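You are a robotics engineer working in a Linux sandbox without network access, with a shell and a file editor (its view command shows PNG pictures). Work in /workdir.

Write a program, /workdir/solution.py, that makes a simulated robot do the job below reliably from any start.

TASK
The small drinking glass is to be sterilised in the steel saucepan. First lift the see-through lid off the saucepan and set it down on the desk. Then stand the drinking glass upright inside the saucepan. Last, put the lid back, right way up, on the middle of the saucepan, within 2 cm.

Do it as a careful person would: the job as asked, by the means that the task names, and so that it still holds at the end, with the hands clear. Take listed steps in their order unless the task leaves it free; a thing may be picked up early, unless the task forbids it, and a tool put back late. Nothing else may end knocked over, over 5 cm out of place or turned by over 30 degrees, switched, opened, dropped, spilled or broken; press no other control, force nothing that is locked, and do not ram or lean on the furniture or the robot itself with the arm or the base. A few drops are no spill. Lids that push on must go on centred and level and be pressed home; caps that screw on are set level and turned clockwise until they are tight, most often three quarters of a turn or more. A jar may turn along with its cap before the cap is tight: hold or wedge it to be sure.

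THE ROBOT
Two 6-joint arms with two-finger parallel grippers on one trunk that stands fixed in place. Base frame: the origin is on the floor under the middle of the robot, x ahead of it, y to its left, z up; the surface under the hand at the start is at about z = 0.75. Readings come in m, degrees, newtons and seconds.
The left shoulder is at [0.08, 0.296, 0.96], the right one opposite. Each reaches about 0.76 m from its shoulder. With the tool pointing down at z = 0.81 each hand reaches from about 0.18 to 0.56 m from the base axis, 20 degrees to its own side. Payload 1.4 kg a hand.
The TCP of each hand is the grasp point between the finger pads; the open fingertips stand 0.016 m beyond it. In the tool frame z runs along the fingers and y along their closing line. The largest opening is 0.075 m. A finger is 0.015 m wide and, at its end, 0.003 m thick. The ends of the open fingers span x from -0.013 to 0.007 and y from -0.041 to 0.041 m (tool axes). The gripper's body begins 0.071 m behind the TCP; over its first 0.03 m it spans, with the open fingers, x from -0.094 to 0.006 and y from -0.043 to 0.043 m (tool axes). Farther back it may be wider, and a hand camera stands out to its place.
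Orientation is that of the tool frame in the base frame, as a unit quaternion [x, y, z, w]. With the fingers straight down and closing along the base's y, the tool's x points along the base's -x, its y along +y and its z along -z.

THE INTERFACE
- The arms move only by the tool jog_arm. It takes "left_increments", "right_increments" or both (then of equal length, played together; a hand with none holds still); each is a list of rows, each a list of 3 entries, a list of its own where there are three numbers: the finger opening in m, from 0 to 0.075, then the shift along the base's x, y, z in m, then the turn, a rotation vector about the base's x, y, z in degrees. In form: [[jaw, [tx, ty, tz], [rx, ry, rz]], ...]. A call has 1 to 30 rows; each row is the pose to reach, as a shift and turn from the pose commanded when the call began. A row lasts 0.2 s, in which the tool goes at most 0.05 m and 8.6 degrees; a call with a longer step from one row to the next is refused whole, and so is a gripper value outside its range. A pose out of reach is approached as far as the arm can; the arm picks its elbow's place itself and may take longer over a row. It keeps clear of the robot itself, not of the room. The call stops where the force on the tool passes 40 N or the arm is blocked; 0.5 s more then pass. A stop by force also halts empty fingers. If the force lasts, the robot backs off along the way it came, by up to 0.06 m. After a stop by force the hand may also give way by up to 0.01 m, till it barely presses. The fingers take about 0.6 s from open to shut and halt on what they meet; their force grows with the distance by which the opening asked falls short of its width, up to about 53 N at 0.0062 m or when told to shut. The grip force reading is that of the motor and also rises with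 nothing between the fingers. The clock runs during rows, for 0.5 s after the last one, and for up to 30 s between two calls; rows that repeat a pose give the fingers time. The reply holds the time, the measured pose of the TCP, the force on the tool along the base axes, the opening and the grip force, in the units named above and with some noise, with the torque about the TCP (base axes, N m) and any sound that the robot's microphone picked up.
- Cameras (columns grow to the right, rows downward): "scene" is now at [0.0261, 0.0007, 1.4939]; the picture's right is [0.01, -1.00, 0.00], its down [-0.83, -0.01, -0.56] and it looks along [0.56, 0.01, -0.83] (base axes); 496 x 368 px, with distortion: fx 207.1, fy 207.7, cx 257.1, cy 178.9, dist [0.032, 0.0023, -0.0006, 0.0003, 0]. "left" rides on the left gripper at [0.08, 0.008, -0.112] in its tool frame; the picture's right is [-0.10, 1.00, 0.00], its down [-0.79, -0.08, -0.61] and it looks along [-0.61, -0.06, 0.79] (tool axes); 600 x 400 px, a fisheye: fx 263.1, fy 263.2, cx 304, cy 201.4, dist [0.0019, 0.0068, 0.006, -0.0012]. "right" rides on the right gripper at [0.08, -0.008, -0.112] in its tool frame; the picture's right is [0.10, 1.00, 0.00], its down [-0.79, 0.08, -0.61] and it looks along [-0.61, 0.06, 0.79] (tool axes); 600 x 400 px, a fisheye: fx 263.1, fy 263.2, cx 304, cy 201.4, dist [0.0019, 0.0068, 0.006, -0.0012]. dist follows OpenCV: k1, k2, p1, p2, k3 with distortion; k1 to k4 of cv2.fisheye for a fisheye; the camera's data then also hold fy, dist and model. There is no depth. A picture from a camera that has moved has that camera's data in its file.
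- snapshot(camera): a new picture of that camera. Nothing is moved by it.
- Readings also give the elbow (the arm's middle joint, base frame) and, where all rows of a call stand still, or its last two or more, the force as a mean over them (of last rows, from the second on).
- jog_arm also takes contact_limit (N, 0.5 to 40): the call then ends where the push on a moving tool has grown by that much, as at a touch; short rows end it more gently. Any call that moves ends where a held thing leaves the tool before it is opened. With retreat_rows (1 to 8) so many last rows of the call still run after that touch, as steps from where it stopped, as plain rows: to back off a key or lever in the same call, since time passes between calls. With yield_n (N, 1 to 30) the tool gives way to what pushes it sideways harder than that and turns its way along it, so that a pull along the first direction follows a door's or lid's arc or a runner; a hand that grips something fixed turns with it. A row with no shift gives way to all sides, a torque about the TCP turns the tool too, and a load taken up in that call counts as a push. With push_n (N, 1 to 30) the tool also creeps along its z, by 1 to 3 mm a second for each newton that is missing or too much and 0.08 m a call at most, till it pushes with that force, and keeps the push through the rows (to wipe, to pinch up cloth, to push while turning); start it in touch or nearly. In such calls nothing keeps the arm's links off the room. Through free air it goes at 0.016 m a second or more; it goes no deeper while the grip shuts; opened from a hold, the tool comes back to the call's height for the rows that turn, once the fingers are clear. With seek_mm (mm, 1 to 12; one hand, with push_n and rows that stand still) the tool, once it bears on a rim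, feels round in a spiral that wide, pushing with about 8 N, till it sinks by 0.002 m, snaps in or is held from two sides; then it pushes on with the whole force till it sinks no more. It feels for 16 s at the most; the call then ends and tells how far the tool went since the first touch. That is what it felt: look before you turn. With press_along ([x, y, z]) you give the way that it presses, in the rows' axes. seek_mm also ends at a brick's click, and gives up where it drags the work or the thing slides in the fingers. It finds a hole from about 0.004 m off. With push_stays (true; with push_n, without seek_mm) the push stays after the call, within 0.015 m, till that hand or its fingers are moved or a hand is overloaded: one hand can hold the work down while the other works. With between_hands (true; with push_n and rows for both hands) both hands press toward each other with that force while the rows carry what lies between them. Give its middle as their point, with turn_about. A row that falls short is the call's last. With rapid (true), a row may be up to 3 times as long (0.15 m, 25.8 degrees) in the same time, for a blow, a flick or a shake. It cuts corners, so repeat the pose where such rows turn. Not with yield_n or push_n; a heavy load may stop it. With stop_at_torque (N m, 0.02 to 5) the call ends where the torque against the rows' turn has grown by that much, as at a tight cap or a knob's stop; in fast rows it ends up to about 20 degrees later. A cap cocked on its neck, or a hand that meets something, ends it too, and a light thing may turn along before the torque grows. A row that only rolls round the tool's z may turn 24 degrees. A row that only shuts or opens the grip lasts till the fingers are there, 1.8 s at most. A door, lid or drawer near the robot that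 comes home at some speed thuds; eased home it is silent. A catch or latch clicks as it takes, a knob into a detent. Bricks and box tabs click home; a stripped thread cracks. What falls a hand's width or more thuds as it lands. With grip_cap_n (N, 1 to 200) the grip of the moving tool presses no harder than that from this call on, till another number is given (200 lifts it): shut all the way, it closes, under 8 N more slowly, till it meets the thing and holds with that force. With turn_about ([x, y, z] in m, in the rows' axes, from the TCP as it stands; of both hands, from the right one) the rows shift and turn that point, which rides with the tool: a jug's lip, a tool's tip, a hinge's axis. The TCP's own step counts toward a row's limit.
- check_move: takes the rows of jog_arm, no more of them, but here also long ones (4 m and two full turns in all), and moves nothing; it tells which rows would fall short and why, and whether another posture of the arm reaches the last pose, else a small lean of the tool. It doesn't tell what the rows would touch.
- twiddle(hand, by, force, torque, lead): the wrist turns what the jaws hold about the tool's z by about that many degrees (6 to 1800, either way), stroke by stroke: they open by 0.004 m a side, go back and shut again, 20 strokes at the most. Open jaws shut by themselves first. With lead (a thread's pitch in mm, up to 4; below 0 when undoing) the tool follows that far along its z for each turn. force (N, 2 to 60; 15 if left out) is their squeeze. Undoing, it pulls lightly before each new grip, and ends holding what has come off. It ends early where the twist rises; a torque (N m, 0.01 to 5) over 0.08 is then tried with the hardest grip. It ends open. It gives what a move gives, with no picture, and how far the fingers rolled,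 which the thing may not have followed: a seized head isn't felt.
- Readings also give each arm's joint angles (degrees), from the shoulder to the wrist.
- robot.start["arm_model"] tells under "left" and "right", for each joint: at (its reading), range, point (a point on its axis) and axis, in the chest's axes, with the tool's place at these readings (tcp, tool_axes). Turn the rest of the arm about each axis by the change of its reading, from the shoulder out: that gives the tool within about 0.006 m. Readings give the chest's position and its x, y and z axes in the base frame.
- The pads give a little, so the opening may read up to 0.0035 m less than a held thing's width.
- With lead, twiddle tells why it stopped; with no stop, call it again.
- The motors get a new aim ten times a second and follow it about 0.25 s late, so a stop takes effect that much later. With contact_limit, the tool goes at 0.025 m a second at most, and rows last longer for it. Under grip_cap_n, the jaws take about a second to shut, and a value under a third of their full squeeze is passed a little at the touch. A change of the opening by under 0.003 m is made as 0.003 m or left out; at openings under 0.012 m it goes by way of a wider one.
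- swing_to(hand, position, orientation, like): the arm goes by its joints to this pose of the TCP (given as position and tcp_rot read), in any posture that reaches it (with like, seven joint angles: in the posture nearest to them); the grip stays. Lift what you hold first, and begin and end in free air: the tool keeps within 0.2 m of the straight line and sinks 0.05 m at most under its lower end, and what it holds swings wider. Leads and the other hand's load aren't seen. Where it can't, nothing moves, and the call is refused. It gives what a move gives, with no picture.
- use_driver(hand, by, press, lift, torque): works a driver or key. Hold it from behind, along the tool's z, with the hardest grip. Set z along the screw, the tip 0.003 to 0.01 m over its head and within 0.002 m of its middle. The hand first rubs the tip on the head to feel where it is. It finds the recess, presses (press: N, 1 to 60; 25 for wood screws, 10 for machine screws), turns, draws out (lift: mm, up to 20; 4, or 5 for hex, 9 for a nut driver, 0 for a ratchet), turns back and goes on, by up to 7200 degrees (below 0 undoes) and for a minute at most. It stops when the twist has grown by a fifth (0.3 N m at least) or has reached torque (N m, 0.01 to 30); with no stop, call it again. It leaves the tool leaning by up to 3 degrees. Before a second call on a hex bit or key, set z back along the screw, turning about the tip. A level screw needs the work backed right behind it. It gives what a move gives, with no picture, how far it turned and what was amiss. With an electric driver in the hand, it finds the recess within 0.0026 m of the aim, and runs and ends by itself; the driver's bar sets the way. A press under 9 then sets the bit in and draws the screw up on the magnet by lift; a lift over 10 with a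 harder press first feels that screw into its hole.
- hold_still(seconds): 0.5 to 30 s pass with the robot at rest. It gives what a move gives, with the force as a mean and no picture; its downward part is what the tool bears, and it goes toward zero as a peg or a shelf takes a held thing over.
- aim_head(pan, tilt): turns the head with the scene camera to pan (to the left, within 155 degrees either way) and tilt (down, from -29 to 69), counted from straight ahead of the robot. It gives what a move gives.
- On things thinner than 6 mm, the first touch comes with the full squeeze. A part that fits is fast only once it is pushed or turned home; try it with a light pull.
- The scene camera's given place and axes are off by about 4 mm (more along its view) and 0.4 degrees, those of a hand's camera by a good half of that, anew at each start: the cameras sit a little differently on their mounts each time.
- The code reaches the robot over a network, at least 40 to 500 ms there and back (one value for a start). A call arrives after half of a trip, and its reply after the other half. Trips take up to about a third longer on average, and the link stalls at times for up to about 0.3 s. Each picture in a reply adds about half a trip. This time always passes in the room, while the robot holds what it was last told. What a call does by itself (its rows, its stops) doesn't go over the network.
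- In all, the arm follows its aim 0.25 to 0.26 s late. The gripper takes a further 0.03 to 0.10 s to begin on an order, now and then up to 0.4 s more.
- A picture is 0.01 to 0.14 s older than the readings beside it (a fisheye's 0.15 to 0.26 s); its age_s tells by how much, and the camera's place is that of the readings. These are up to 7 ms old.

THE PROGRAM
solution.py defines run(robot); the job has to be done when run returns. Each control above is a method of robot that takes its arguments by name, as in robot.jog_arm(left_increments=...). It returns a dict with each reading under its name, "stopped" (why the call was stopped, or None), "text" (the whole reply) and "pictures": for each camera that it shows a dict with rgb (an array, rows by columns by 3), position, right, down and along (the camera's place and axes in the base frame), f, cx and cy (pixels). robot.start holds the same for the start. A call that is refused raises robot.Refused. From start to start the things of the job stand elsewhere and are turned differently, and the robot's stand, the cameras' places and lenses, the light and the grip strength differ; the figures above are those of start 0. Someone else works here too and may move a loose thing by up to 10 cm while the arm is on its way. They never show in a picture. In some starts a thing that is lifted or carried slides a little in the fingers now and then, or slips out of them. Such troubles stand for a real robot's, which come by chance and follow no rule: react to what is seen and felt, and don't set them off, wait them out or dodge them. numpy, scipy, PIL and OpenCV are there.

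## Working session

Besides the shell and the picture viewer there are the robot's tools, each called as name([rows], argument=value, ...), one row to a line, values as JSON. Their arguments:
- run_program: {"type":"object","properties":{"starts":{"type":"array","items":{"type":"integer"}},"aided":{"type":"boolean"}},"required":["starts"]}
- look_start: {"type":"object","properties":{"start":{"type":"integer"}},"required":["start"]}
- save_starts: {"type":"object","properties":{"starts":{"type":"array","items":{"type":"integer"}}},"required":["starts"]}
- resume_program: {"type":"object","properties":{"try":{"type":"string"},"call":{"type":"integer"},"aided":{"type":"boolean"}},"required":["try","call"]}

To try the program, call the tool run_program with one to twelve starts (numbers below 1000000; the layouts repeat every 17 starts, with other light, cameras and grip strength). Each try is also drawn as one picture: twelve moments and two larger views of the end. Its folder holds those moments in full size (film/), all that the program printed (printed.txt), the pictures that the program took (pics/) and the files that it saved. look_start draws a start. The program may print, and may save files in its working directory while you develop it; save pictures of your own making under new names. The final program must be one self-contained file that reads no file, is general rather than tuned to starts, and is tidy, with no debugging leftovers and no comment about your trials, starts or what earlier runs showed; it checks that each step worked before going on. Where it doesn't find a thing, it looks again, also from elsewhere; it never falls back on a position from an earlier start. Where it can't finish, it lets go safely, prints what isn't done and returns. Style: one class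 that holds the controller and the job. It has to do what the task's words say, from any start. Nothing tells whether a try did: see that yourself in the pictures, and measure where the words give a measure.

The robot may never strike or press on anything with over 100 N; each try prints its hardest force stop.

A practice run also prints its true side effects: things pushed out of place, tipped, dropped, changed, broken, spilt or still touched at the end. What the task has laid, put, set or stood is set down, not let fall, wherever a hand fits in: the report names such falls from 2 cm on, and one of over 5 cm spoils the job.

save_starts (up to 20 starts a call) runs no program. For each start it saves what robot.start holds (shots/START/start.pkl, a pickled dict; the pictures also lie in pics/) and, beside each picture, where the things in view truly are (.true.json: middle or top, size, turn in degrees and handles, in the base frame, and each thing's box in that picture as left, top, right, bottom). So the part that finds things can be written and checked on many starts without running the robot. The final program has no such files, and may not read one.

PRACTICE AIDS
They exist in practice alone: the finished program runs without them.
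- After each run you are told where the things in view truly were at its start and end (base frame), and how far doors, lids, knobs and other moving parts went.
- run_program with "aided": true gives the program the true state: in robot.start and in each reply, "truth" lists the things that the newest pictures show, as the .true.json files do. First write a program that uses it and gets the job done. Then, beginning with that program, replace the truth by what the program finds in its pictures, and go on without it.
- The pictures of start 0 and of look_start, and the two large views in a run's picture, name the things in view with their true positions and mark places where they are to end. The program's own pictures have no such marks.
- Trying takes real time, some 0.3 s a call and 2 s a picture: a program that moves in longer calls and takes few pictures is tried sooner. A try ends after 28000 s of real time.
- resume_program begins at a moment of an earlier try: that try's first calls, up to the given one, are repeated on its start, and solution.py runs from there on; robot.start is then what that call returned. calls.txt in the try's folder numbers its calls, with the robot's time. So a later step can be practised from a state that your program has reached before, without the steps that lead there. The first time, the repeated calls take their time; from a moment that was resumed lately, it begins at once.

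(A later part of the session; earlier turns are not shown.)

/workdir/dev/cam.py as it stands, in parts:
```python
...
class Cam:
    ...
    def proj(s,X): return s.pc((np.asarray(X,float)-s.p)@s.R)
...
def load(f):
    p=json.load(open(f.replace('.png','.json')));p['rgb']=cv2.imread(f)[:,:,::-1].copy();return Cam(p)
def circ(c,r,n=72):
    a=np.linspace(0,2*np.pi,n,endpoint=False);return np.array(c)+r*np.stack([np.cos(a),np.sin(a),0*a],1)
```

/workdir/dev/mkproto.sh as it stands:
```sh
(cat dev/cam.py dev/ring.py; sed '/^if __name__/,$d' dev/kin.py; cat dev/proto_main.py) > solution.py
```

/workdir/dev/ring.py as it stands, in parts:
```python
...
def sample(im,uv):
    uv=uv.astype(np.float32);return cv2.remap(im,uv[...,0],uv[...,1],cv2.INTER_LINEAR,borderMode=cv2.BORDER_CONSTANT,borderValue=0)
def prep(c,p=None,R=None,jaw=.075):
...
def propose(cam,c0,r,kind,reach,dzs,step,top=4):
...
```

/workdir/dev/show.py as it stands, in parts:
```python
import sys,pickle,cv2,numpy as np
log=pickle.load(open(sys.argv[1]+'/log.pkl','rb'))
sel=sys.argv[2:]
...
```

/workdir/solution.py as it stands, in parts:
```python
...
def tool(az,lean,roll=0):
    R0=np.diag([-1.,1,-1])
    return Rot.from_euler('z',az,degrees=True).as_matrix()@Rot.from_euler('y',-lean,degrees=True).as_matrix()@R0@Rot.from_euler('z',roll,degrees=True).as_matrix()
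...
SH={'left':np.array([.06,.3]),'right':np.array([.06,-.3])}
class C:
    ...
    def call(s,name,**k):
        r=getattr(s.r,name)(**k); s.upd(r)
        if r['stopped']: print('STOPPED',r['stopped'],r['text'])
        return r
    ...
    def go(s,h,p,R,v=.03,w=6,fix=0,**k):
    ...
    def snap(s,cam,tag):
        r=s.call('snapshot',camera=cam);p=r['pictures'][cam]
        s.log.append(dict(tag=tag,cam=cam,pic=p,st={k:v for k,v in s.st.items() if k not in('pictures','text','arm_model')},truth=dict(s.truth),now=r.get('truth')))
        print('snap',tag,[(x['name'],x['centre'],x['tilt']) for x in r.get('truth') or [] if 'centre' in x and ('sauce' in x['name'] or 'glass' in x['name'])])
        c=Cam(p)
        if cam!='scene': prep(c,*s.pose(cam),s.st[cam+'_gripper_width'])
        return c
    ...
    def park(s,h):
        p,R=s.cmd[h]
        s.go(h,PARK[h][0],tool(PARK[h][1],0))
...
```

View /workdir/dev/a.png

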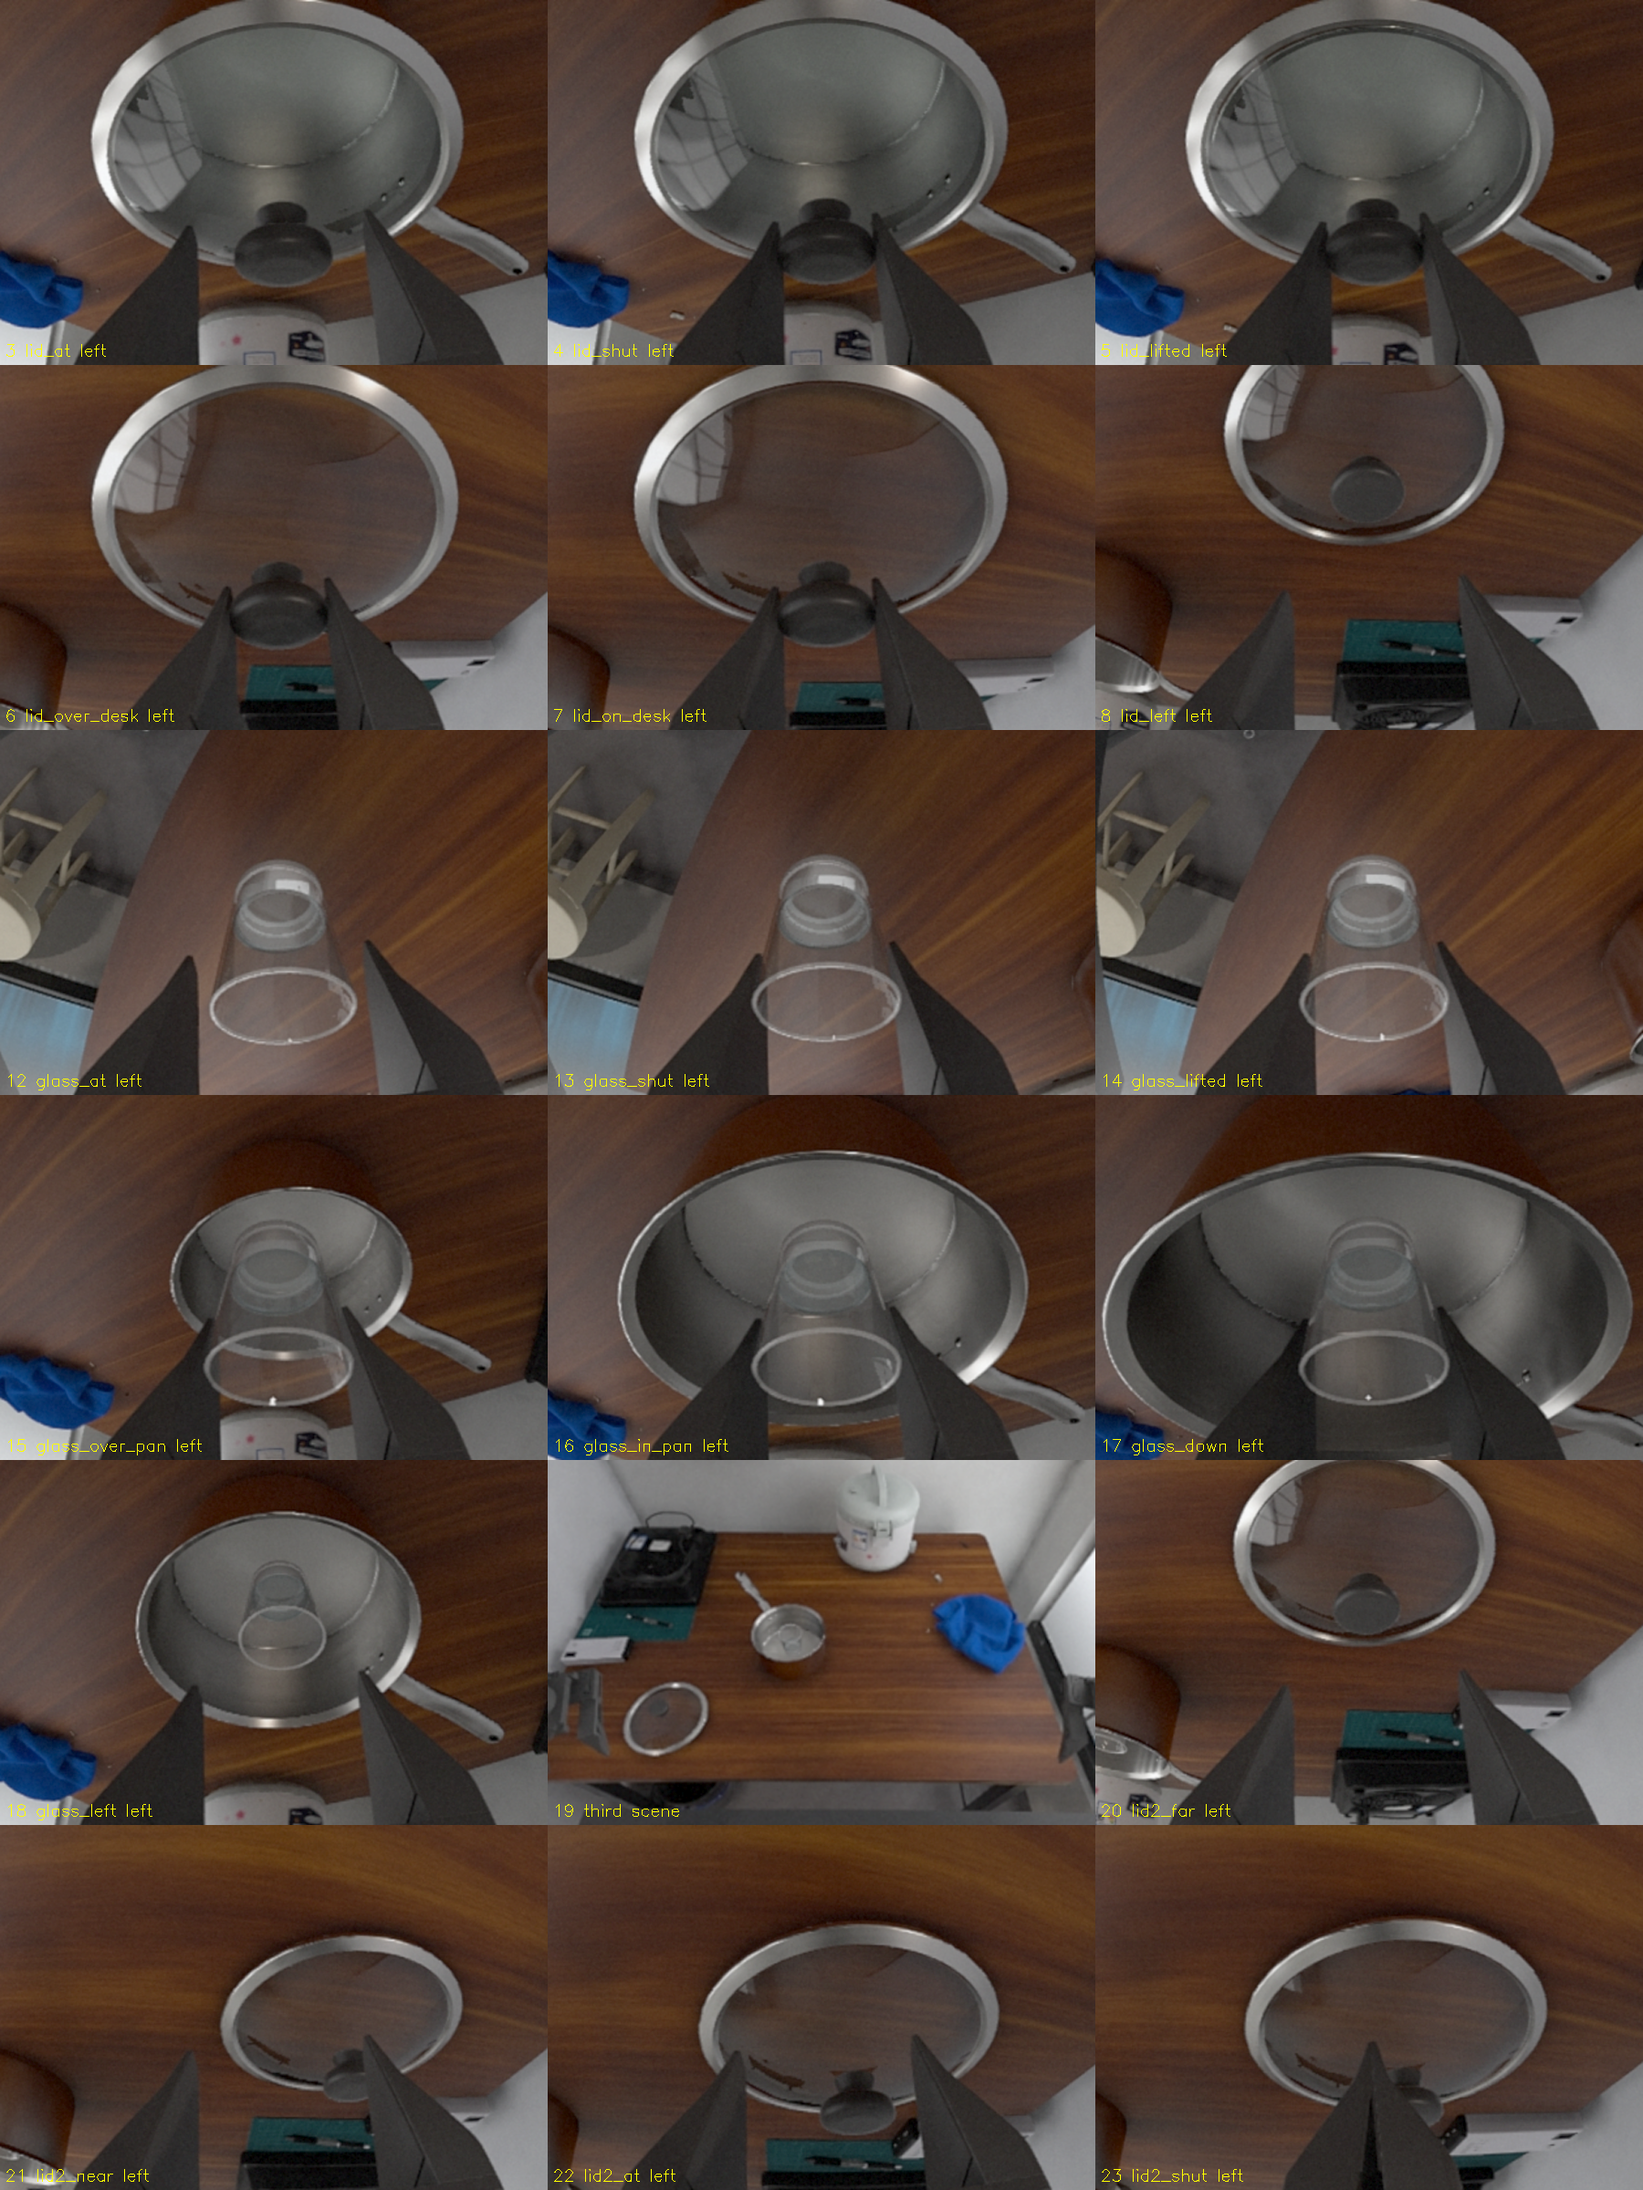

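```bash
cd /workdir && sh dev/mkproto.sh && cat >> solution.py <<'E'
def run(robot):
    s=C(robot)
    for h in SH:s.park(h)
    s.call('aim_head',pan=0,tilt=55);s.snap('scene','first')
    pickle.dump(s.log,open('log.pkl','wb'))
E
sed -i "s/^\( *\)print(/\1(lambda *a:0)(/" solution.py
```

```text
(no output)
```

run_program(starts=[17,18,19,20,21,22,23,24,25,26,27,28], aided=true)

```text
start 17: the program ran to its end; ended at 7 s after 4 calls; force stops 0; side effects: none; picture: runs/005_start17/film.png
truly, at the start (base frame, m): saucepan lid middle [0.572, 0.131, 0.865], turned 38.0 degrees; repair desk top [0.672, 0.1, 0.75], turned -90.0 degrees; small glass middle [0.314, 0.006, 0.786], turned -21.0 degrees; saucepan top [0.572, 0.131, 0.755], turned 38.0 degrees; saucepan middle [0.638, 0.182, 0.799], turned 38.0 degrees
truly, at the end (base frame, m): saucepan lid middle [0.572, 0.131, 0.865], turned 38.0 degrees; repair desk top [0.672, 0.1, 0.75], turned -90.0 degrees; small glass middle [0.314, 0.006, 0.786], turned -21.0 degrees; saucepan top [0.572, 0.131, 0.755], turned 38.0 degrees; saucepan middle [0.638, 0.182, 0.799], turned 38.0 degrees

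start 18: the program ran to its end; ended at 7 s after 4 calls; force stops 0; side effects: none; picture: runs/005_start18/film.png
truly, at the start (base frame, m): saucepan lid middle [0.512, 0.025, 0.865], turned -92.0 degrees; repair desk top [0.622, 0.1, 0.75], turned -90.0 degrees; small glass middle [0.345, -0.14, 0.786], turned -126.0 degrees; saucepan top [0.512, 0.025, 0.755], turned -92.0 degrees; saucepan middle [0.509, -0.058, 0.799], turned -92.0 degrees
truly, at the end (base frame, m): saucepan lid middle [0.512, 0.025, 0.865], turned -92.0 degrees; repair desk top [0.622, 0.1, 0.75], turned -90.0 degrees; small glass middle [0.345, -0.14, 0.786], turned -126.0 degrees; saucepan top [0.512, 0.025, 0.755], turned -92.0 degrees; saucepan middle [0.509, -0.058, 0.799], turned -92.0 degrees

start 19: the program ran to its end; ended at 7 s after 4 calls; force stops 0; side effects: none; picture: runs/005_start19/film.png
truly, at the start (base frame, m): saucepan lid middle [0.41, 0.146, 0.865], turned 3.0 degrees; repair desk top [0.622, 0.1, 0.75], turned -90.0 degrees; small glass middle [0.407, -0.082, 0.786], turned 46.0 degrees; saucepan top [0.41, 0.146, 0.755], turned 3.0 degrees; saucepan middle [0.493, 0.15, 0.799], turned 3.0 degrees
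truly, at the end (base frame, m): saucepan lid middle [0.41, 0.146, 0.865], turned 3.0 degrees; repair desk top [0.622, 0.1, 0.75], turned -90.0 degrees; small glass middle [0.407, -0.082, 0.786], turned 46.0 degrees; saucepan top [0.41, 0.146, 0.755], turned 3.0 degrees; saucepan middle [0.493, 0.15, 0.799], turned 3.0 degrees

start 20: the program ran to its end; ended at 7 s after 4 calls; force stops 0; side effects: none; picture: runs/005_start20/film.png
truly, at the start (base frame, m): saucepan lid middle [0.528, 0.174, 0.865], turned -142.0 degrees; repair desk top [0.622, 0.1, 0.75], turned -90.0 degrees; small glass middle [0.265, -0.179, 0.786], turned 110.0 degrees; saucepan top [0.528, 0.174, 0.755], turned -142.0 degrees; saucepan middle [0.463, 0.122, 0.799], turned -142.0 degrees; power bank middle [0.516, 0.629, 0.762], turned -85.0 degrees
truly, at the end (base frame, m): saucepan lid middle [0.528, 0.174, 0.865], turned -142.0 degrees; repair desk top [0.622, 0.1, 0.75], turned -90.0 degrees; small glass middle [0.265, -0.179, 0.786], turned 110.0 degrees; saucepan top [0.528, 0.174, 0.755], turned -142.0 degrees; saucepan middle [0.463, 0.122, 0.799], turned -142.0 degrees

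start 21: the program ran to its end; ended at 6 s after 4 calls; force stops 0; side effects: none; picture: runs/005_start21/film.png
truly, at the start (base frame, m): saucepan lid middle [0.564, 0.11, 0.865], turned 136.0 degrees; repair desk top [0.672, 0.1, 0.75], turned -90.0 degrees; small glass middle [0.272, -0.077, 0.786], turned 69.0 degrees; saucepan top [0.564, 0.11, 0.755], turned 136.0 degrees; saucepan middle [0.504, 0.168, 0.799], turned 136.0 degrees; power bank middle [0.566, 0.629, 0.762], turned -85.0 degrees
truly, at the end (base frame, m): saucepan lid middle [0.564, 0.11, 0.865], turned 136.0 degrees; repair desk top [0.672, 0.1, 0.75], turned -90.0 degrees; small glass middle [0.272, -0.077, 0.786], turned 69.0 degrees; saucepan middle [0.504, 0.168, 0.799], turned 136.0 degrees

start 22: the program ran to its end; ended at 7 s after 4 calls; force stops 0; side effects: none; picture: runs/005_start22/film.png
truly, at the start (base frame, m): saucepan lid middle [0.609, 0.135, 0.865], turned -84.0 degrees; repair desk top [0.672, 0.1, 0.75], turned -90.0 degrees; small glass middle [0.42, -0.023, 0.786], turned 123.0 degrees; saucepan top [0.609, 0.135, 0.755], turned -84.0 degrees; saucepan middle [0.617, 0.052, 0.799], turned -84.0 degrees
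truly, at the end (base frame, m): saucepan lid middle [0.609, 0.135, 0.865], turned -84.0 degrees; repair desk top [0.672, 0.1, 0.75], turned -90.0 degrees; small glass middle [0.42, -0.023, 0.786], turned 123.0 degrees; saucepan top [0.609, 0.135, 0.755], turned -84.0 degrees; saucepan middle [0.617, 0.052, 0.799], turned -84.0 degrees

start 23: the program ran to its end; ended at 7 s after 4 calls; force stops 0; side effects: none; picture: runs/005_start23/film.png
truly, at the start (base frame, m): saucepan lid middle [0.547, 0.162, 0.865], turned 1.0 degrees; repair desk top [0.722, 0.1, 0.75], turned -90.0 degrees; small glass middle [0.389, -0.078, 0.786], turned 69.0 degrees; saucepan top [0.547, 0.162, 0.755], turned 1.0 degrees; saucepan middle [0.63, 0.163, 0.799], turned 1.0 degrees
truly, at the end (base frame, m): saucepan lid middle [0.547, 0.162, 0.865], turned 1.0 degrees; repair desk top [0.722, 0.1, 0.75], turned -90.0 degrees; small glass middle [0.389, -0.078, 0.786], turned 69.0 degrees; saucepan top [0.547, 0.162, 0.755], turned 1.0 degrees; saucepan middle [0.63, 0.163, 0.799], turned 1.0 degrees

start 24: the program ran to its end; ended at 7 s after 4 calls; force stops 0; side effects: none; picture: runs/005_start24/film.png
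truly, at the start (base frame, m): saucepan lid middle [0.41, 0.062, 0.865], turned 111.0 degrees; repair desk top [0.622, 0.1, 0.75], turned -90.0 degrees; small glass middle [0.28, -0.12, 0.786], turned 151.0 degrees; saucepan top [0.41, 0.062, 0.755], turned 111.0 degrees; saucepan middle [0.38, 0.139, 0.799], turned 111.0 degrees
truly, at the end (base frame, m): saucepan lid middle [0.41, 0.062, 0.865], turned 111.0 degrees; repair desk top [0.622, 0.1, 0.75], turned -90.0 degrees; small glass middle [0.28, -0.12, 0.786], turned 151.0 degrees; saucepan top [0.41, 0.062, 0.755], turned 111.0 degrees; saucepan middle [0.38, 0.139, 0.799], turned 111.0 degrees

start 25: the program ran to its end; ended at 6 s after 4 calls; force stops 0; side effects: none; picture: runs/005_start25/film.png
truly, at the start (base frame, m): saucepan lid middle [0.535, 0.19, 0.865], turned 96.0 degrees; small glass middle [0.508, -0.112, 0.786], turned 144.0 degrees; saucepan top [0.535, 0.19, 0.755], turned 96.0 degrees; saucepan middle [0.526, 0.273, 0.799], turned 96.0 degrees
truly, at the end (base frame, m): saucepan lid middle [0.535, 0.19, 0.865], turned 96.0 degrees; repair desk top [0.672, 0.15, 0.75], turned -90.0 degrees; small glass middle [0.508, -0.112, 0.786], turned 144.0 degrees; saucepan middle [0.526, 0.273, 0.799], turned 96.0 degrees

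start 26: the program ran to its end; ended at 7 s after 4 calls; force stops 0; side effects: none; picture: runs/005_start26/film.png
truly, at the start (base frame, m): saucepan lid middle [0.484, 0.005, 0.865], turned -90.0 degrees; repair desk top [0.672, 0.05, 0.75], turned -90.0 degrees; small glass middle [0.299, -0.098, 0.786], turned -68.0 degrees; saucepan top [0.484, 0.005, 0.755], turned -90.0 degrees; saucepan middle [0.484, -0.078, 0.799], turned -90.0 degrees
truly, at the end (base frame, m): saucepan lid middle [0.484, 0.005, 0.865], turned -90.0 degrees; repair desk top [0.672, 0.05, 0.75], turned -90.0 degrees; small glass middle [0.299, -0.098, 0.786], turned -68.0 degrees; saucepan top [0.484, 0.005, 0.755], turned -90.0 degrees; saucepan middle [0.484, -0.078, 0.799], turned -90.0 degrees

start 27: the program ran to its end; ended at 6 s after 4 calls; force stops 0; side effects: none; picture: runs/005_start27/film.png
truly, at the start (base frame, m): saucepan lid middle [0.604, -0.087, 0.865], turned 103.0 degrees; repair desk top [0.672, 0.05, 0.75], turned -90.0 degrees; small glass middle [0.328, -0.09, 0.786], turned -104.0 degrees; saucepan middle [0.585, -0.006, 0.799], turned 103.0 degrees
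truly, at the end (base frame, m): saucepan lid middle [0.604, -0.087, 0.865], turned 103.0 degrees; repair desk top [0.672, 0.05, 0.75], turned -90.0 degrees; small glass middle [0.328, -0.09, 0.786], turned -104.0 degrees; saucepan top [0.604, -0.087, 0.755], turned 103.0 degrees; saucepan middle [0.585, -0.006, 0.799], turned 103.0 degrees

start 28: the program ran to its end; ended at 7 s after 4 calls; force stops 0; side effects: none; picture: runs/005_start28/film.png
truly, at the start (base frame, m): saucepan lid middle [0.669, 0.02, 0.865], turned 137.0 degrees; repair desk top [0.722, 0.05, 0.75], turned -90.0 degrees; small glass middle [0.359, -0.164, 0.786], turned -148.0 degrees; saucepan middle [0.608, 0.076, 0.799], turned 137.0 degrees
truly, at the end (base frame, m): saucepan lid middle [0.669, 0.02, 0.865], turned 137.0 degrees; repair desk top [0.722, 0.05, 0.75], turned -90.0 degrees; small glass middle [0.359, -0.164, 0.786], turned -148.0 degrees; saucepan middle [0.608, 0.076, 0.799], turned 137.0 degrees
```

run_program(starts=[29,30,31,32,33,1,5,8,11,12,15,16], aided=true)

```text
start 29: the program ran to its end; ended at 7 s after 4 calls; force stops 0; side effects: none; picture: runs/006_start29/film.png
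truly, at the start (base frame, m): saucepan lid middle [0.587, -0.06, 0.865], turned 80.0 degrees; repair desk top [0.672, 0.05, 0.75], turned -90.0 degrees; small glass middle [0.418, -0.169, 0.786], turned -145.0 degrees; saucepan top [0.587, -0.06, 0.755], turned 80.0 degrees; saucepan middle [0.601, 0.022, 0.799], turned 80.0 degrees
truly, at the end (base frame, m): saucepan lid middle [0.587, -0.06, 0.865], turned 80.0 degrees; repair desk top [0.672, 0.05, 0.75], turned -90.0 degrees; small glass middle [0.418, -0.169, 0.786], turned -145.0 degrees; saucepan top [0.587, -0.06, 0.755], turned 80.0 degrees; saucepan middle [0.601, 0.022, 0.799], turned 80.0 degrees

start 30: the program ran to its end; ended at 7 s after 4 calls; force stops 0; side effects: none; picture: runs/006_start30/film.png
truly, at the start (base frame, m): saucepan lid middle [0.608, 0.106, 0.865], turned -95.0 degrees; repair desk top [0.672, 0.15, 0.75], turned -90.0 degrees; small glass middle [0.384, -0.006, 0.786], turned 110.0 degrees; saucepan middle [0.601, 0.023, 0.799], turned -95.0 degrees
truly, at the end (base frame, m): saucepan lid middle [0.608, 0.106, 0.865], turned -95.0 degrees; repair desk top [0.672, 0.15, 0.75], turned -90.0 degrees; small glass middle [0.384, -0.006, 0.786], turned 110.0 degrees; saucepan top [0.608, 0.106, 0.755], turned -95.0 degrees; saucepan middle [0.601, 0.023, 0.799], turned -95.0 degrees

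start 31: the program ran to its end; ended at 6 s after 4 calls; force stops 0; side effects: none; picture: runs/006_start31/film.png
truly, at the start (base frame, m): saucepan lid middle [0.515, 0.215, 0.865], turned -40.0 degrees; small glass middle [0.406, -0.169, 0.786], turned 160.0 degrees; saucepan top [0.515, 0.215, 0.755], turned -40.0 degrees; saucepan middle [0.579, 0.161, 0.799], turned -40.0 degrees
truly, at the end (base frame, m): saucepan lid middle [0.515, 0.215, 0.865], turned -40.0 degrees; repair desk top [0.672, 0.15, 0.75], turned -90.0 degrees; small glass middle [0.406, -0.169, 0.786], turned 160.0 degrees; saucepan top [0.515, 0.215, 0.755], turned -40.0 degrees; saucepan middle [0.579, 0.161, 0.799], turned -40.0 degrees

start 32: the program ran to its end; ended at 7 s after 4 calls; force stops 0; side effects: none; picture: runs/006_start32/film.png
truly, at the start (base frame, m): saucepan lid middle [0.497, 0.11, 0.865], turned 154.0 degrees; small glass middle [0.44, -0.166, 0.786], turned 81.0 degrees; saucepan top [0.497, 0.11, 0.755], turned 154.0 degrees; saucepan middle [0.422, 0.147, 0.799], turned 154.0 degrees
truly, at the end (base frame, m): saucepan lid middle [0.497, 0.11, 0.865], turned 154.0 degrees; small glass middle [0.44, -0.166, 0.786], turned 81.0 degrees; saucepan top [0.497, 0.11, 0.755], turned 154.0 degrees; saucepan middle [0.422, 0.147, 0.799], turned 154.0 degrees

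start 33: the program ran to its end; ended at 7 s after 4 calls; force stops 0; side effects: none; picture: runs/006_start33/film.png
truly, at the start (base frame, m): saucepan lid middle [0.498, 0.04, 0.865], turned -172.0 degrees; small glass middle [0.453, -0.27, 0.786], turned -49.0 degrees; saucepan top [0.498, 0.04, 0.755], turned -172.0 degrees; saucepan middle [0.416, 0.028, 0.799], turned -172.0 degrees
truly, at the end (base frame, m): saucepan lid middle [0.498, 0.04, 0.865], turned -172.0 degrees; repair desk top [0.672, 0.05, 0.75], turned -90.0 degrees; small glass middle [0.453, -0.27, 0.786], turned -49.0 degrees; saucepan top [0.498, 0.04, 0.755], turned -172.0 degrees; saucepan middle [0.416, 0.028, 0.799], turned -172.0 degrees

start 1: the program ran to its end; ended at 6 s after 4 calls; force stops 0; side effects: none; picture: runs/006_start1/film.png
truly, at the start (base frame, m): saucepan lid middle [0.512, 0.025, 0.865], turned -92.0 degrees; small glass middle [0.345, -0.14, 0.786], turned -126.0 degrees; saucepan top [0.512, 0.025, 0.755], turned -92.0 degrees; saucepan middle [0.509, -0.058, 0.799], turned -92.0 degrees; microfibre cloth middle [0.596, -0.38, 0.772], its own corners [[0.626, -0.292, 0.753], [0.708, -0.46, 0.757], [0.566, -0.461, 0.759], [0.538, -0.3, 0.753]], 38% lying open
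truly, at the end (base frame, m): saucepan lid middle [0.512, 0.025, 0.865], turned -92.0 degrees; repair desk top [0.622, 0.1, 0.75], turned -90.0 degrees; small glass middle [0.345, -0.14, 0.786], turned -126.0 degrees; saucepan top [0.512, 0.025, 0.755], turned -92.0 degrees; saucepan middle [0.509, -0.058, 0.799], turned -92.0 degrees

start 5: the program ran to its end; ended at 7 s after 4 calls; force stops 0; side effects: none; picture: runs/006_start5/film.png
truly, at the start (base frame, m): saucepan lid middle [0.609, 0.135, 0.865], turned -84.0 degrees; repair desk top [0.672, 0.1, 0.75], turned -90.0 degrees; small glass middle [0.42, -0.023, 0.786], turned 123.0 degrees; saucepan top [0.609, 0.135, 0.755], turned -84.0 degrees; saucepan middle [0.617, 0.052, 0.799], turned -84.0 degrees
truly, at the end (base frame, m): saucepan lid middle [0.609, 0.135, 0.865], turned -84.0 degrees; repair desk top [0.672, 0.1, 0.75], turned -90.0 degrees; small glass middle [0.42, -0.023, 0.786], turned 123.0 degrees; saucepan top [0.609, 0.135, 0.755], turned -84.0 degrees; saucepan middle [0.617, 0.052, 0.799], turned -84.0 degrees

start 8: the program ran to its end; ended at 8 s after 4 calls; force stops 0; side effects: none; picture: runs/006_start8/film.png
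truly, at the start (base frame, m): saucepan lid middle [0.535, 0.19, 0.865], turned 96.0 degrees; small glass middle [0.508, -0.112, 0.786], turned 144.0 degrees; saucepan top [0.535, 0.19, 0.755], turned 96.0 degrees; saucepan middle [0.526, 0.273, 0.799], turned 96.0 degrees
truly, at the end (base frame, m): saucepan lid middle [0.535, 0.19, 0.865], turned 96.0 degrees; repair desk top [0.672, 0.15, 0.75], turned -90.0 degrees; small glass middle [0.508, -0.112, 0.786], turned 144.0 degrees; saucepan top [0.535, 0.19, 0.755], turned 96.0 degrees; saucepan middle [0.526, 0.273, 0.799], turned 96.0 degrees

start 11: the program ran to its end; ended at 7 s after 4 calls; force stops 0; side effects: none; picture: runs/006_start11/film.png
truly, at the start (base frame, m): saucepan lid middle [0.669, 0.02, 0.865], turned 137.0 degrees; repair desk top [0.722, 0.05, 0.75], turned -90.0 degrees; small glass middle [0.359, -0.164, 0.786], turned -148.0 degrees; saucepan middle [0.608, 0.076, 0.799], turned 137.0 degrees
truly, at the end (base frame, m): saucepan lid middle [0.669, 0.02, 0.865], turned 137.0 degrees; repair desk top [0.722, 0.05, 0.75], turned -90.0 degrees; small glass middle [0.359, -0.164, 0.786], turned -148.0 degrees; saucepan middle [0.608, 0.076, 0.799], turned 137.0 degrees

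start 12: the program ran to its end; ended at 6 s after 4 calls; force stops 0; side effects: none; picture: runs/006_start12/film.png
truly, at the start (base frame, m): saucepan lid middle [0.587, -0.06, 0.865], turned 80.0 degrees; repair desk top [0.672, 0.05, 0.75], turned -90.0 degrees; small glass middle [0.418, -0.169, 0.786], turned -145.0 degrees; saucepan top [0.587, -0.06, 0.755], turned 80.0 degrees; saucepan middle [0.601, 0.022, 0.799], turned 80.0 degrees
truly, at the end (base frame, m): saucepan lid middle [0.587, -0.06, 0.865], turned 80.0 degrees; repair desk top [0.672, 0.05, 0.75], turned -90.0 degrees; small glass middle [0.418, -0.169, 0.786], turned -145.0 degrees; saucepan top [0.587, -0.06, 0.755], turned 80.0 degrees; saucepan middle [0.601, 0.022, 0.799], turned 80.0 degrees

start 15: the program ran to its end; ended at 7 s after 4 calls; force stops 0; side effects: none; picture: runs/006_start15/film.png
truly, at the start (base frame, m): saucepan lid middle [0.497, 0.11, 0.865], turned 154.0 degrees; small glass middle [0.44, -0.166, 0.786], turned 81.0 degrees; saucepan top [0.497, 0.11, 0.755], turned 154.0 degrees; saucepan middle [0.422, 0.147, 0.799], turned 154.0 degrees
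truly, at the end (base frame, m): saucepan lid middle [0.497, 0.11, 0.865], turned 154.0 degrees; small glass middle [0.44, -0.166, 0.786], turned 81.0 degrees; saucepan top [0.497, 0.11, 0.755], turned 154.0 degrees; saucepan middle [0.422, 0.147, 0.799], turned 154.0 degrees

start 16: the program ran to its end; ended at 8 s after 4 calls; force stops 0; side effects: none; picture: runs/006_start16/film.png
truly, at the start (base frame, m): saucepan lid middle [0.498, 0.04, 0.865], turned -172.0 degrees; repair desk top [0.672, 0.05, 0.75], turned -90.0 degrees; small glass middle [0.453, -0.27, 0.786], turned -49.0 degrees; saucepan top [0.498, 0.04, 0.755], turned -172.0 degrees; saucepan middle [0.416, 0.028, 0.799], turned -172.0 degrees
truly, at the end (base frame, m): saucepan lid middle [0.498, 0.04, 0.865], turned -172.0 degrees; repair desk top [0.672, 0.05, 0.75], turned -90.0 degrees; small glass middle [0.453, -0.27, 0.786], turned -49.0 degrees; saucepan top [0.498, 0.04, 0.755], turned -172.0 degrees; saucepan middle [0.416, 0.028, 0.799], turned -172.0 degrees
```

```bash
ls /workdir/runs
```

```text
002_start0
003_start3
004_start0
005_start17
005_start18
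005_start19
005_start20
005_start21
005_start22
005_start23
005_start24
005_start25
005_start26
005_start27
005_start28
006_start1
006_start11
006_start12
006_start15
006_start16
006_start29
006_start30
006_start31
006_start32
006_start33
006_start5
006_start8
```

```bash
cd /workdir && cat > dev/t3.py <<'E'
import sys,pickle,time,glob;sys.path.insert(0,'dev')
from cam import *; from ring import *
np.set_printoptions(precision=3,suppress=True,linewidth=200)
ims=[]
for d in sorted(glob.glob('runs/00[56]*')):
    e=pickle.load(open(d+'/log.pkl','rb'))[0];c=Cam(e['pic']);prep(c)
    gx,gy=np.meshgrid(np.arange(1.0,.15,-.003),np.arange(.75,-.6,-.003),indexing='ij')
    uv=c.proj(np.stack([gx,gy,gx*0+.75],-1));im=sample(c.rgb[:,:,::-1].copy(),uv);ims.append((255*(im/255.)**.7).astype(np.uint8))
    cv2.putText(ims[-1],d[-8:],(5,15),0,.5,(0,255,255))
    L=np.r_[e['truth']['saucepan lid']['centre'][:2],.85];G=np.r_[e['truth']['small glass']['centre'][:2],.822]
    out=[]
    for T,r,k,tb,st in ((L,.086,'edge',.003,.003),(G,.0275,'ridge',0,.002)):
        pr=propose(c,np.array([.5,0,T[2]]),r+tb,k,.55,[0],st,2)
        out.append([(round(float(s),2),((p-T)*1000).round().astype(int).tolist()[:2]) for s,p in pr])
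    print(d,out)
cv2.imwrite('dev/a.png',np.vstack([np.hstack(ims[i:i+4]) for i in range(0,24,4)]))
E
python3 dev/t3.py
```

```text
runs/005_start17 [[(0.73, [3, 4]), (0.42, [303, -221])], [(0.31, [4, 2]), (0.19, [-168, -328])]]
runs/005_start18 [[(0.77, [6, -4]), (0.42, [324, -127])], [(0.32, [7, -6]), (0.22, [-19, 16])]]
runs/005_start19 [[(0.77, [6, 4]), (0.43, [420, -239])], [(0.35, [7, 2]), (0.22, [211, -432])]]
runs/005_start20 [[(0.78, [5, 0]), (0.42, [302, -276])], [(0.38, [3, -3]), (0.22, [353, -349])]]
runs/005_start21 [[(0.73, [5, 10]), (0.44, [314, -194])], [(0.39, [4, 7]), (0.22, [382, -435])]]
runs/005_start22 [[(0.7, [5, 6]), (0.44, [269, -228])], [(0.36, [6, 3]), (0.22, [-62, -497])]]
runs/005_start23 [[(0.81, [-14, -3]), (0.46, [-2, -6])], [(0.35, [-5, 0]), (0.21, [-265, -286])]]
runs/005_start24 [[(0.81, [6, 4]), (0.43, [423, -158])], [(0.38, [6, 2]), (0.22, [340, -400])]]
runs/005_start25 [[(0.81, [1, -1]), (0.43, [346, -247])], [(0.34, [6, -4]), (0.23, [148, -382])]]
runs/005_start26 [[(0.8, [-8, 4]), (0.41, [385, -146])], [(0.31, [-3, 2]), (0.22, [-181, -268])]]
runs/005_start27 [[(0.82, [1, 3]), (0.46, [10, -6])], [(0.37, [4, 2]), (0.2, [-20, 20])]]
runs/005_start28 [[(0.8, [8, 1]), (0.45, [257, -164])], [(0.45, [7, 0]), (0.24, [-17, 22])]]
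runs/006_start1 [[(0.79, [-3, -4]), (0.42, [6, 5])], [(0.36, [1, -4]), (0.23, [-25, 18])]]
runs/006_start11 [[(0.74, [-1, -2]), (0.45, [242, -164])], [(0.33, [-1, -6]), (0.24, [-27, 18])]]
runs/006_start12 [[(0.82, [0, 0]), (0.46, [9, -9])], [(0.42, [4, -1]), (0.23, [-24, 19])]]
runs/006_start15 [[(0.82, [-3, -2]), (0.4, [330, -161])], [(0.41, [0, -2]), (0.24, [-30, 18])]]
runs/006_start16 [[(0.83, [-10, 5]), (0.41, [362, -175])], [(0.32, [-3, 2]), (0.25, [-33, 30])]]
runs/006_start29 [[(0.78, [9, -12]), (0.45, [297, -96])], [(0.39, [10, -11]), (0.24, [-20, 11])]]
runs/006_start30 [[(0.85, [-15, -4]), (0.43, [246, -160])], [(0.38, [-8, -2]), (0.22, [-196, -338])]]
runs/006_start31 [[(0.77, [9, 4]), (0.43, [369, -263])], [(0.41, [8, 3]), (0.23, [250, -317])]]
runs/006_start32 [[(0.82, [6, 1]), (0.45, [339, -161])], [(0.42, [8, -2]), (0.24, [-22, 20])]]
runs/006_start33 [[(0.76, [8, -1]), (0.46, [380, -184])], [(0.29, [9, -6]), (0.28, [-23, 24])]]
runs/006_start5 [[(0.84, [-1, 0]), (0.43, [263, -234])], [(0.35, [4, 1]), (0.21, [228, -495])]]
runs/006_start8 [[(0.83, [4, -1]), (0.44, [340, -241])], [(0.32, [6, 2]), (0.22, [-374, -256])]]
```

View /workdir/dev/a.png

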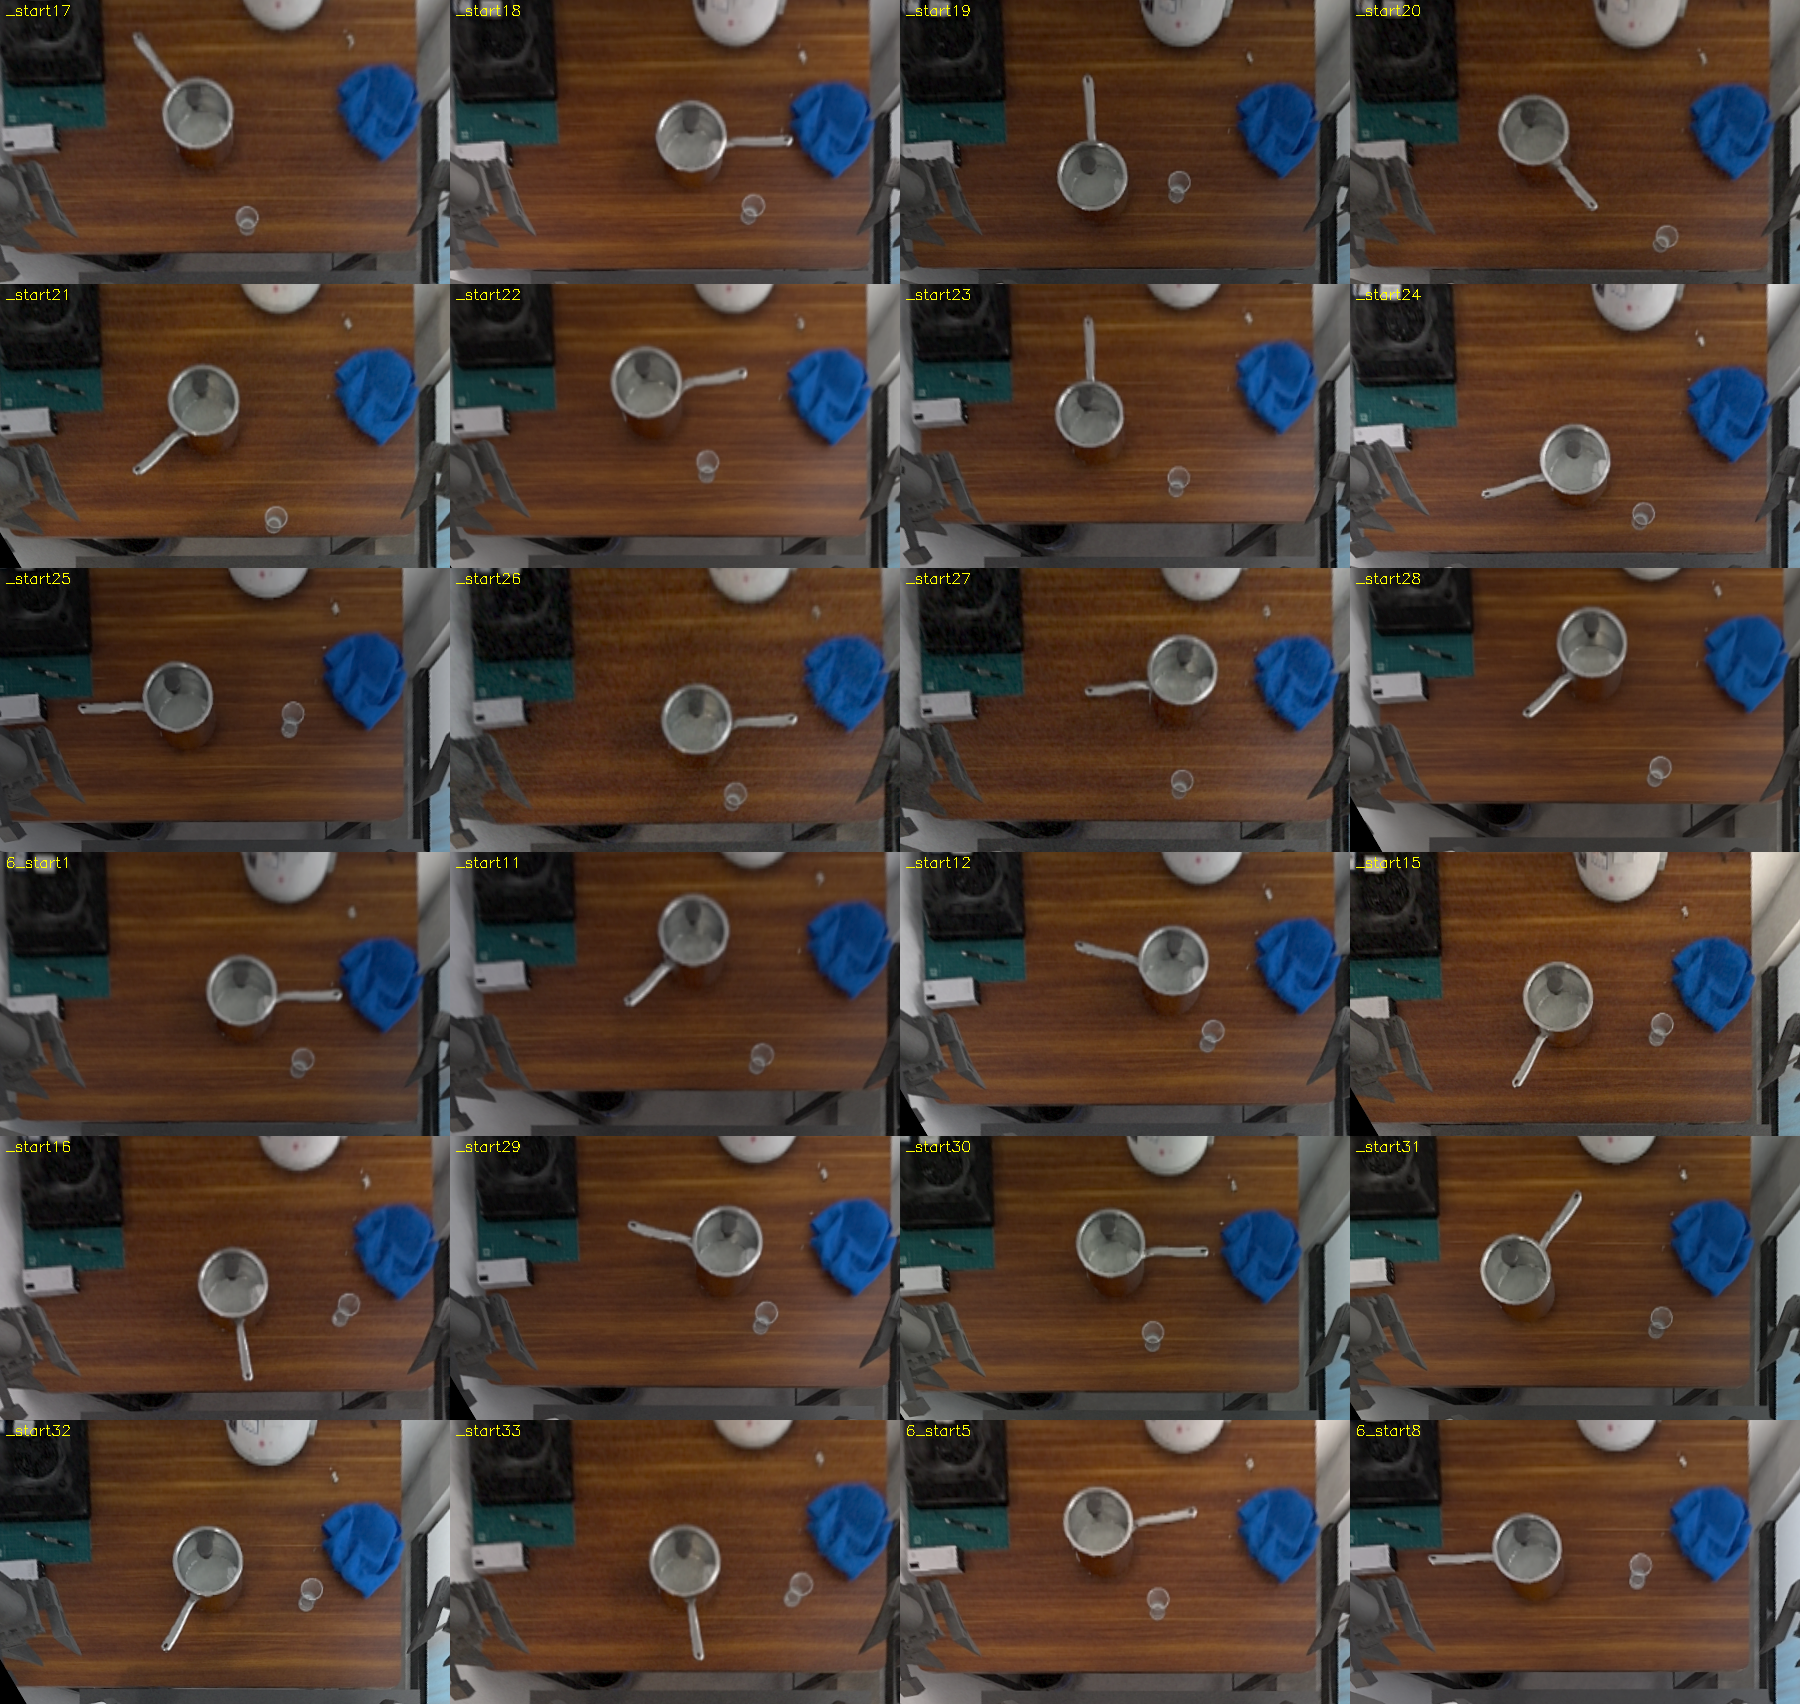

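```bash
cd /workdir && cat > dev/t4.py <<'E'
import sys,pickle,time,glob;sys.path.insert(0,'dev')
from cam import *; from ring import *
np.set_printoptions(precision=2,suppress=True,linewidth=200)
for d in sorted(glob.glob('runs/00[56]*')):
    e=pickle.load(open(d+'/log.pkl','rb'))[0];c=Cam(e['pic'])
    f=cv2.GaussianBlur(c.rgb.astype(np.float32),(0,0),1);w=(f[...,0]-f[...,2])/(f.sum(2)+15)
    D=np.array(json.load(open('shots/%d/pics/000_scene.true.json'%(0)))['things'][1]['top'])
    L=np.r_[e['truth']['saucepan lid']['centre'][:2],.85]
    s=lambda X:sample(w,c.proj(np.array(X,float))[None])[0]
    print(d[-8:],'pan',np.median(s(circ(L,.04))).round(2),'front right',s([[.36,y,.75] for y in (-.2,-.3,-.35,-.39)]),'front left',s([[.42,y,.75] for y in (.3,.4)]),'floor',s([[.15,0,.75],[.18,.1,.75]]),'rgb',f[tuple(c.proj([.36,-.35,.75]).astype(int)[::-1])])
E
python3 dev/t4.py
sh dev/mkproto.sh && cat >> solution.py <<'E'
def run(robot):
    s=C(robot)
    s.go('left',[.27,.37,1.11],tool(18,45));s.go('right',[.27,-.37,1.11],tool(-18,45))
    s.call('aim_head',pan=0,tilt=55);s.snap('scene','first')
    s.go('left',[.5,.3,1.0],tool(0,30))
    print(robot.check_move(left_increments=[[.075,[.05*k,0,0],[0,0,0]] for k in range(1,5)]))
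    r=robot.jog_arm(left_increments=[[.075,[.03*k,0,0],[0,0,0]] for k in range(1,8)]);print(r['text'],r['stopped'],list(r))
    r=robot.jog_arm(left_increments=[[.075,[-.03*k,0,0],[0,0,0]] for k in range(1,8)]);print(r['text'][:300],r['stopped'])
    pickle.dump(s.log,open('log.pkl','wb'))
E
```

```text
_start17 pan 0.02 front right [0.36 0.27 0.24 0.21] front left [0.39 0.4 ] floor [0.01 0.02] rgb [65.8  39.38 30.33]
_start18 pan 0.02 front right [0.34 0.31 0.28 0.27] front left [0.45 0.42] floor [0.02 0.02] rgb [81.83 47.81 31.84]
_start19 pan 0.01 front right [0.36 0.33 0.3  0.29] front left [0.34 0.37] floor [0. 0.] rgb [60.   34.88 20.9 ]
_start20 pan 0.04 front right [0.39 0.34 0.32 0.31] front left [0.42 0.41] floor [0.03 0.04] rgb [72.99 40.34 23.29]
_start21 pan 0.03 front right [0.37 0.28 0.25 0.23] front left [0.45 0.42] floor [0.02 0.03] rgb [68.14 40.   29.27]
_start22 pan 0.03 front right [0.33 0.23 0.2  0.19] front left [0.42 0.42] floor [0.02 0.02] rgb [78.54 50.44 41.01]
_start23 pan 0.01 front right [0.33 0.27 0.24 0.24] front left [0.38 0.35] floor [0.   0.01] rgb [102.07  66.57  45.97]
_start24 pan 0.01 front right [0.35 0.33 0.29 0.29] front left [0.32 0.31] floor [-0.  0.] rgb [77.89 45.79 28.75]
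_start25 pan 0.0 front right [0.33 0.26 0.23 0.2 ] front left [0.43 0.41] floor [-0.02 -0.01] rgb [51.27 29.99 23.92]
_start26 pan 0.02 front right [0.35 0.27 0.24 0.22] front left [0.43 0.42] floor [0.01 0.05] rgb [60.26 36.13 26.31]
_start27 pan 0.02 front right [0.32 0.25 0.21 0.18] front left [0.42 0.4 ] floor [0.01 0.01] rgb [71.31 45.32 36.07]
_start28 pan 0.03 front right [0.4  0.36 0.33 0.32] front left [0.32 0.32] floor [0.03 0.03] rgb [79.37 44.53 24.11]
6_start1 pan 0.01 front right [0.39 0.32 0.29 0.28] front left [0.36 0.36] floor [-0.01 -0.01] rgb [56.63 33.26 19.97]
_start11 pan 0.01 front right [0.21 0.36 0.34 0.33] front left [0.37 0.37] floor [0.   0.02] rgb [73.5  42.17 21.87]
_start12 pan 0.01 front right [0.38 0.29 0.25 0.23] front left [0.39 0.38] floor [-0.01 -0.01] rgb [63.54 36.3  27.43]
_start15 pan 0.05 front right [0.38 0.34 0.34 0.33] front left [0.38 0.38] floor [0.02 0.03] rgb [81.67 45.45 24.62]
_start16 pan 0.02 front right [0.35 0.3  0.26 0.23] front left [0.38 0.36] floor [0.01 0.04] rgb [62.84 35.49 26.22]
_start29 pan 0.02 front right [0.32 0.25 0.21 0.19] front left [0.43 0.4 ] floor [-0.  0.] rgb [72.73 45.29 36.54]
_start30 pan 0.02 front right [0.33 0.23 0.22 0.19] front left [0.41 0.39] floor [-0.    0.01] rgb [48.67 30.21 22.74]
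_start31 pan 0.03 front right [0.33 0.25 0.22 0.19] front left [0.38 0.35] floor [0.01 0.01] rgb [52.42 32.38 25.12]
_start32 pan -0.0 front right [0.35 0.28 0.27 0.25] front left [0.36 0.35] floor [-0.01 -0.02] rgb [98.3  61.26 39.66]
_start33 pan 0.05 front right [0.38 0.32 0.27 0.25] front left [0.44 0.44] floor [0.05 0.04] rgb [68.4  37.15 27.5 ]
6_start5 pan 0.04 front right [0.38 0.3  0.27 0.25] front left [0.42 0.41] floor [0.04 0.03] rgb [71.39 40.18 29.22]
6_start8 pan 0.01 front right [0.33 0.25 0.21 0.19] front left [0.41 0.39] floor [0.   0.01] rgb [66.86 40.46 33.62]
```

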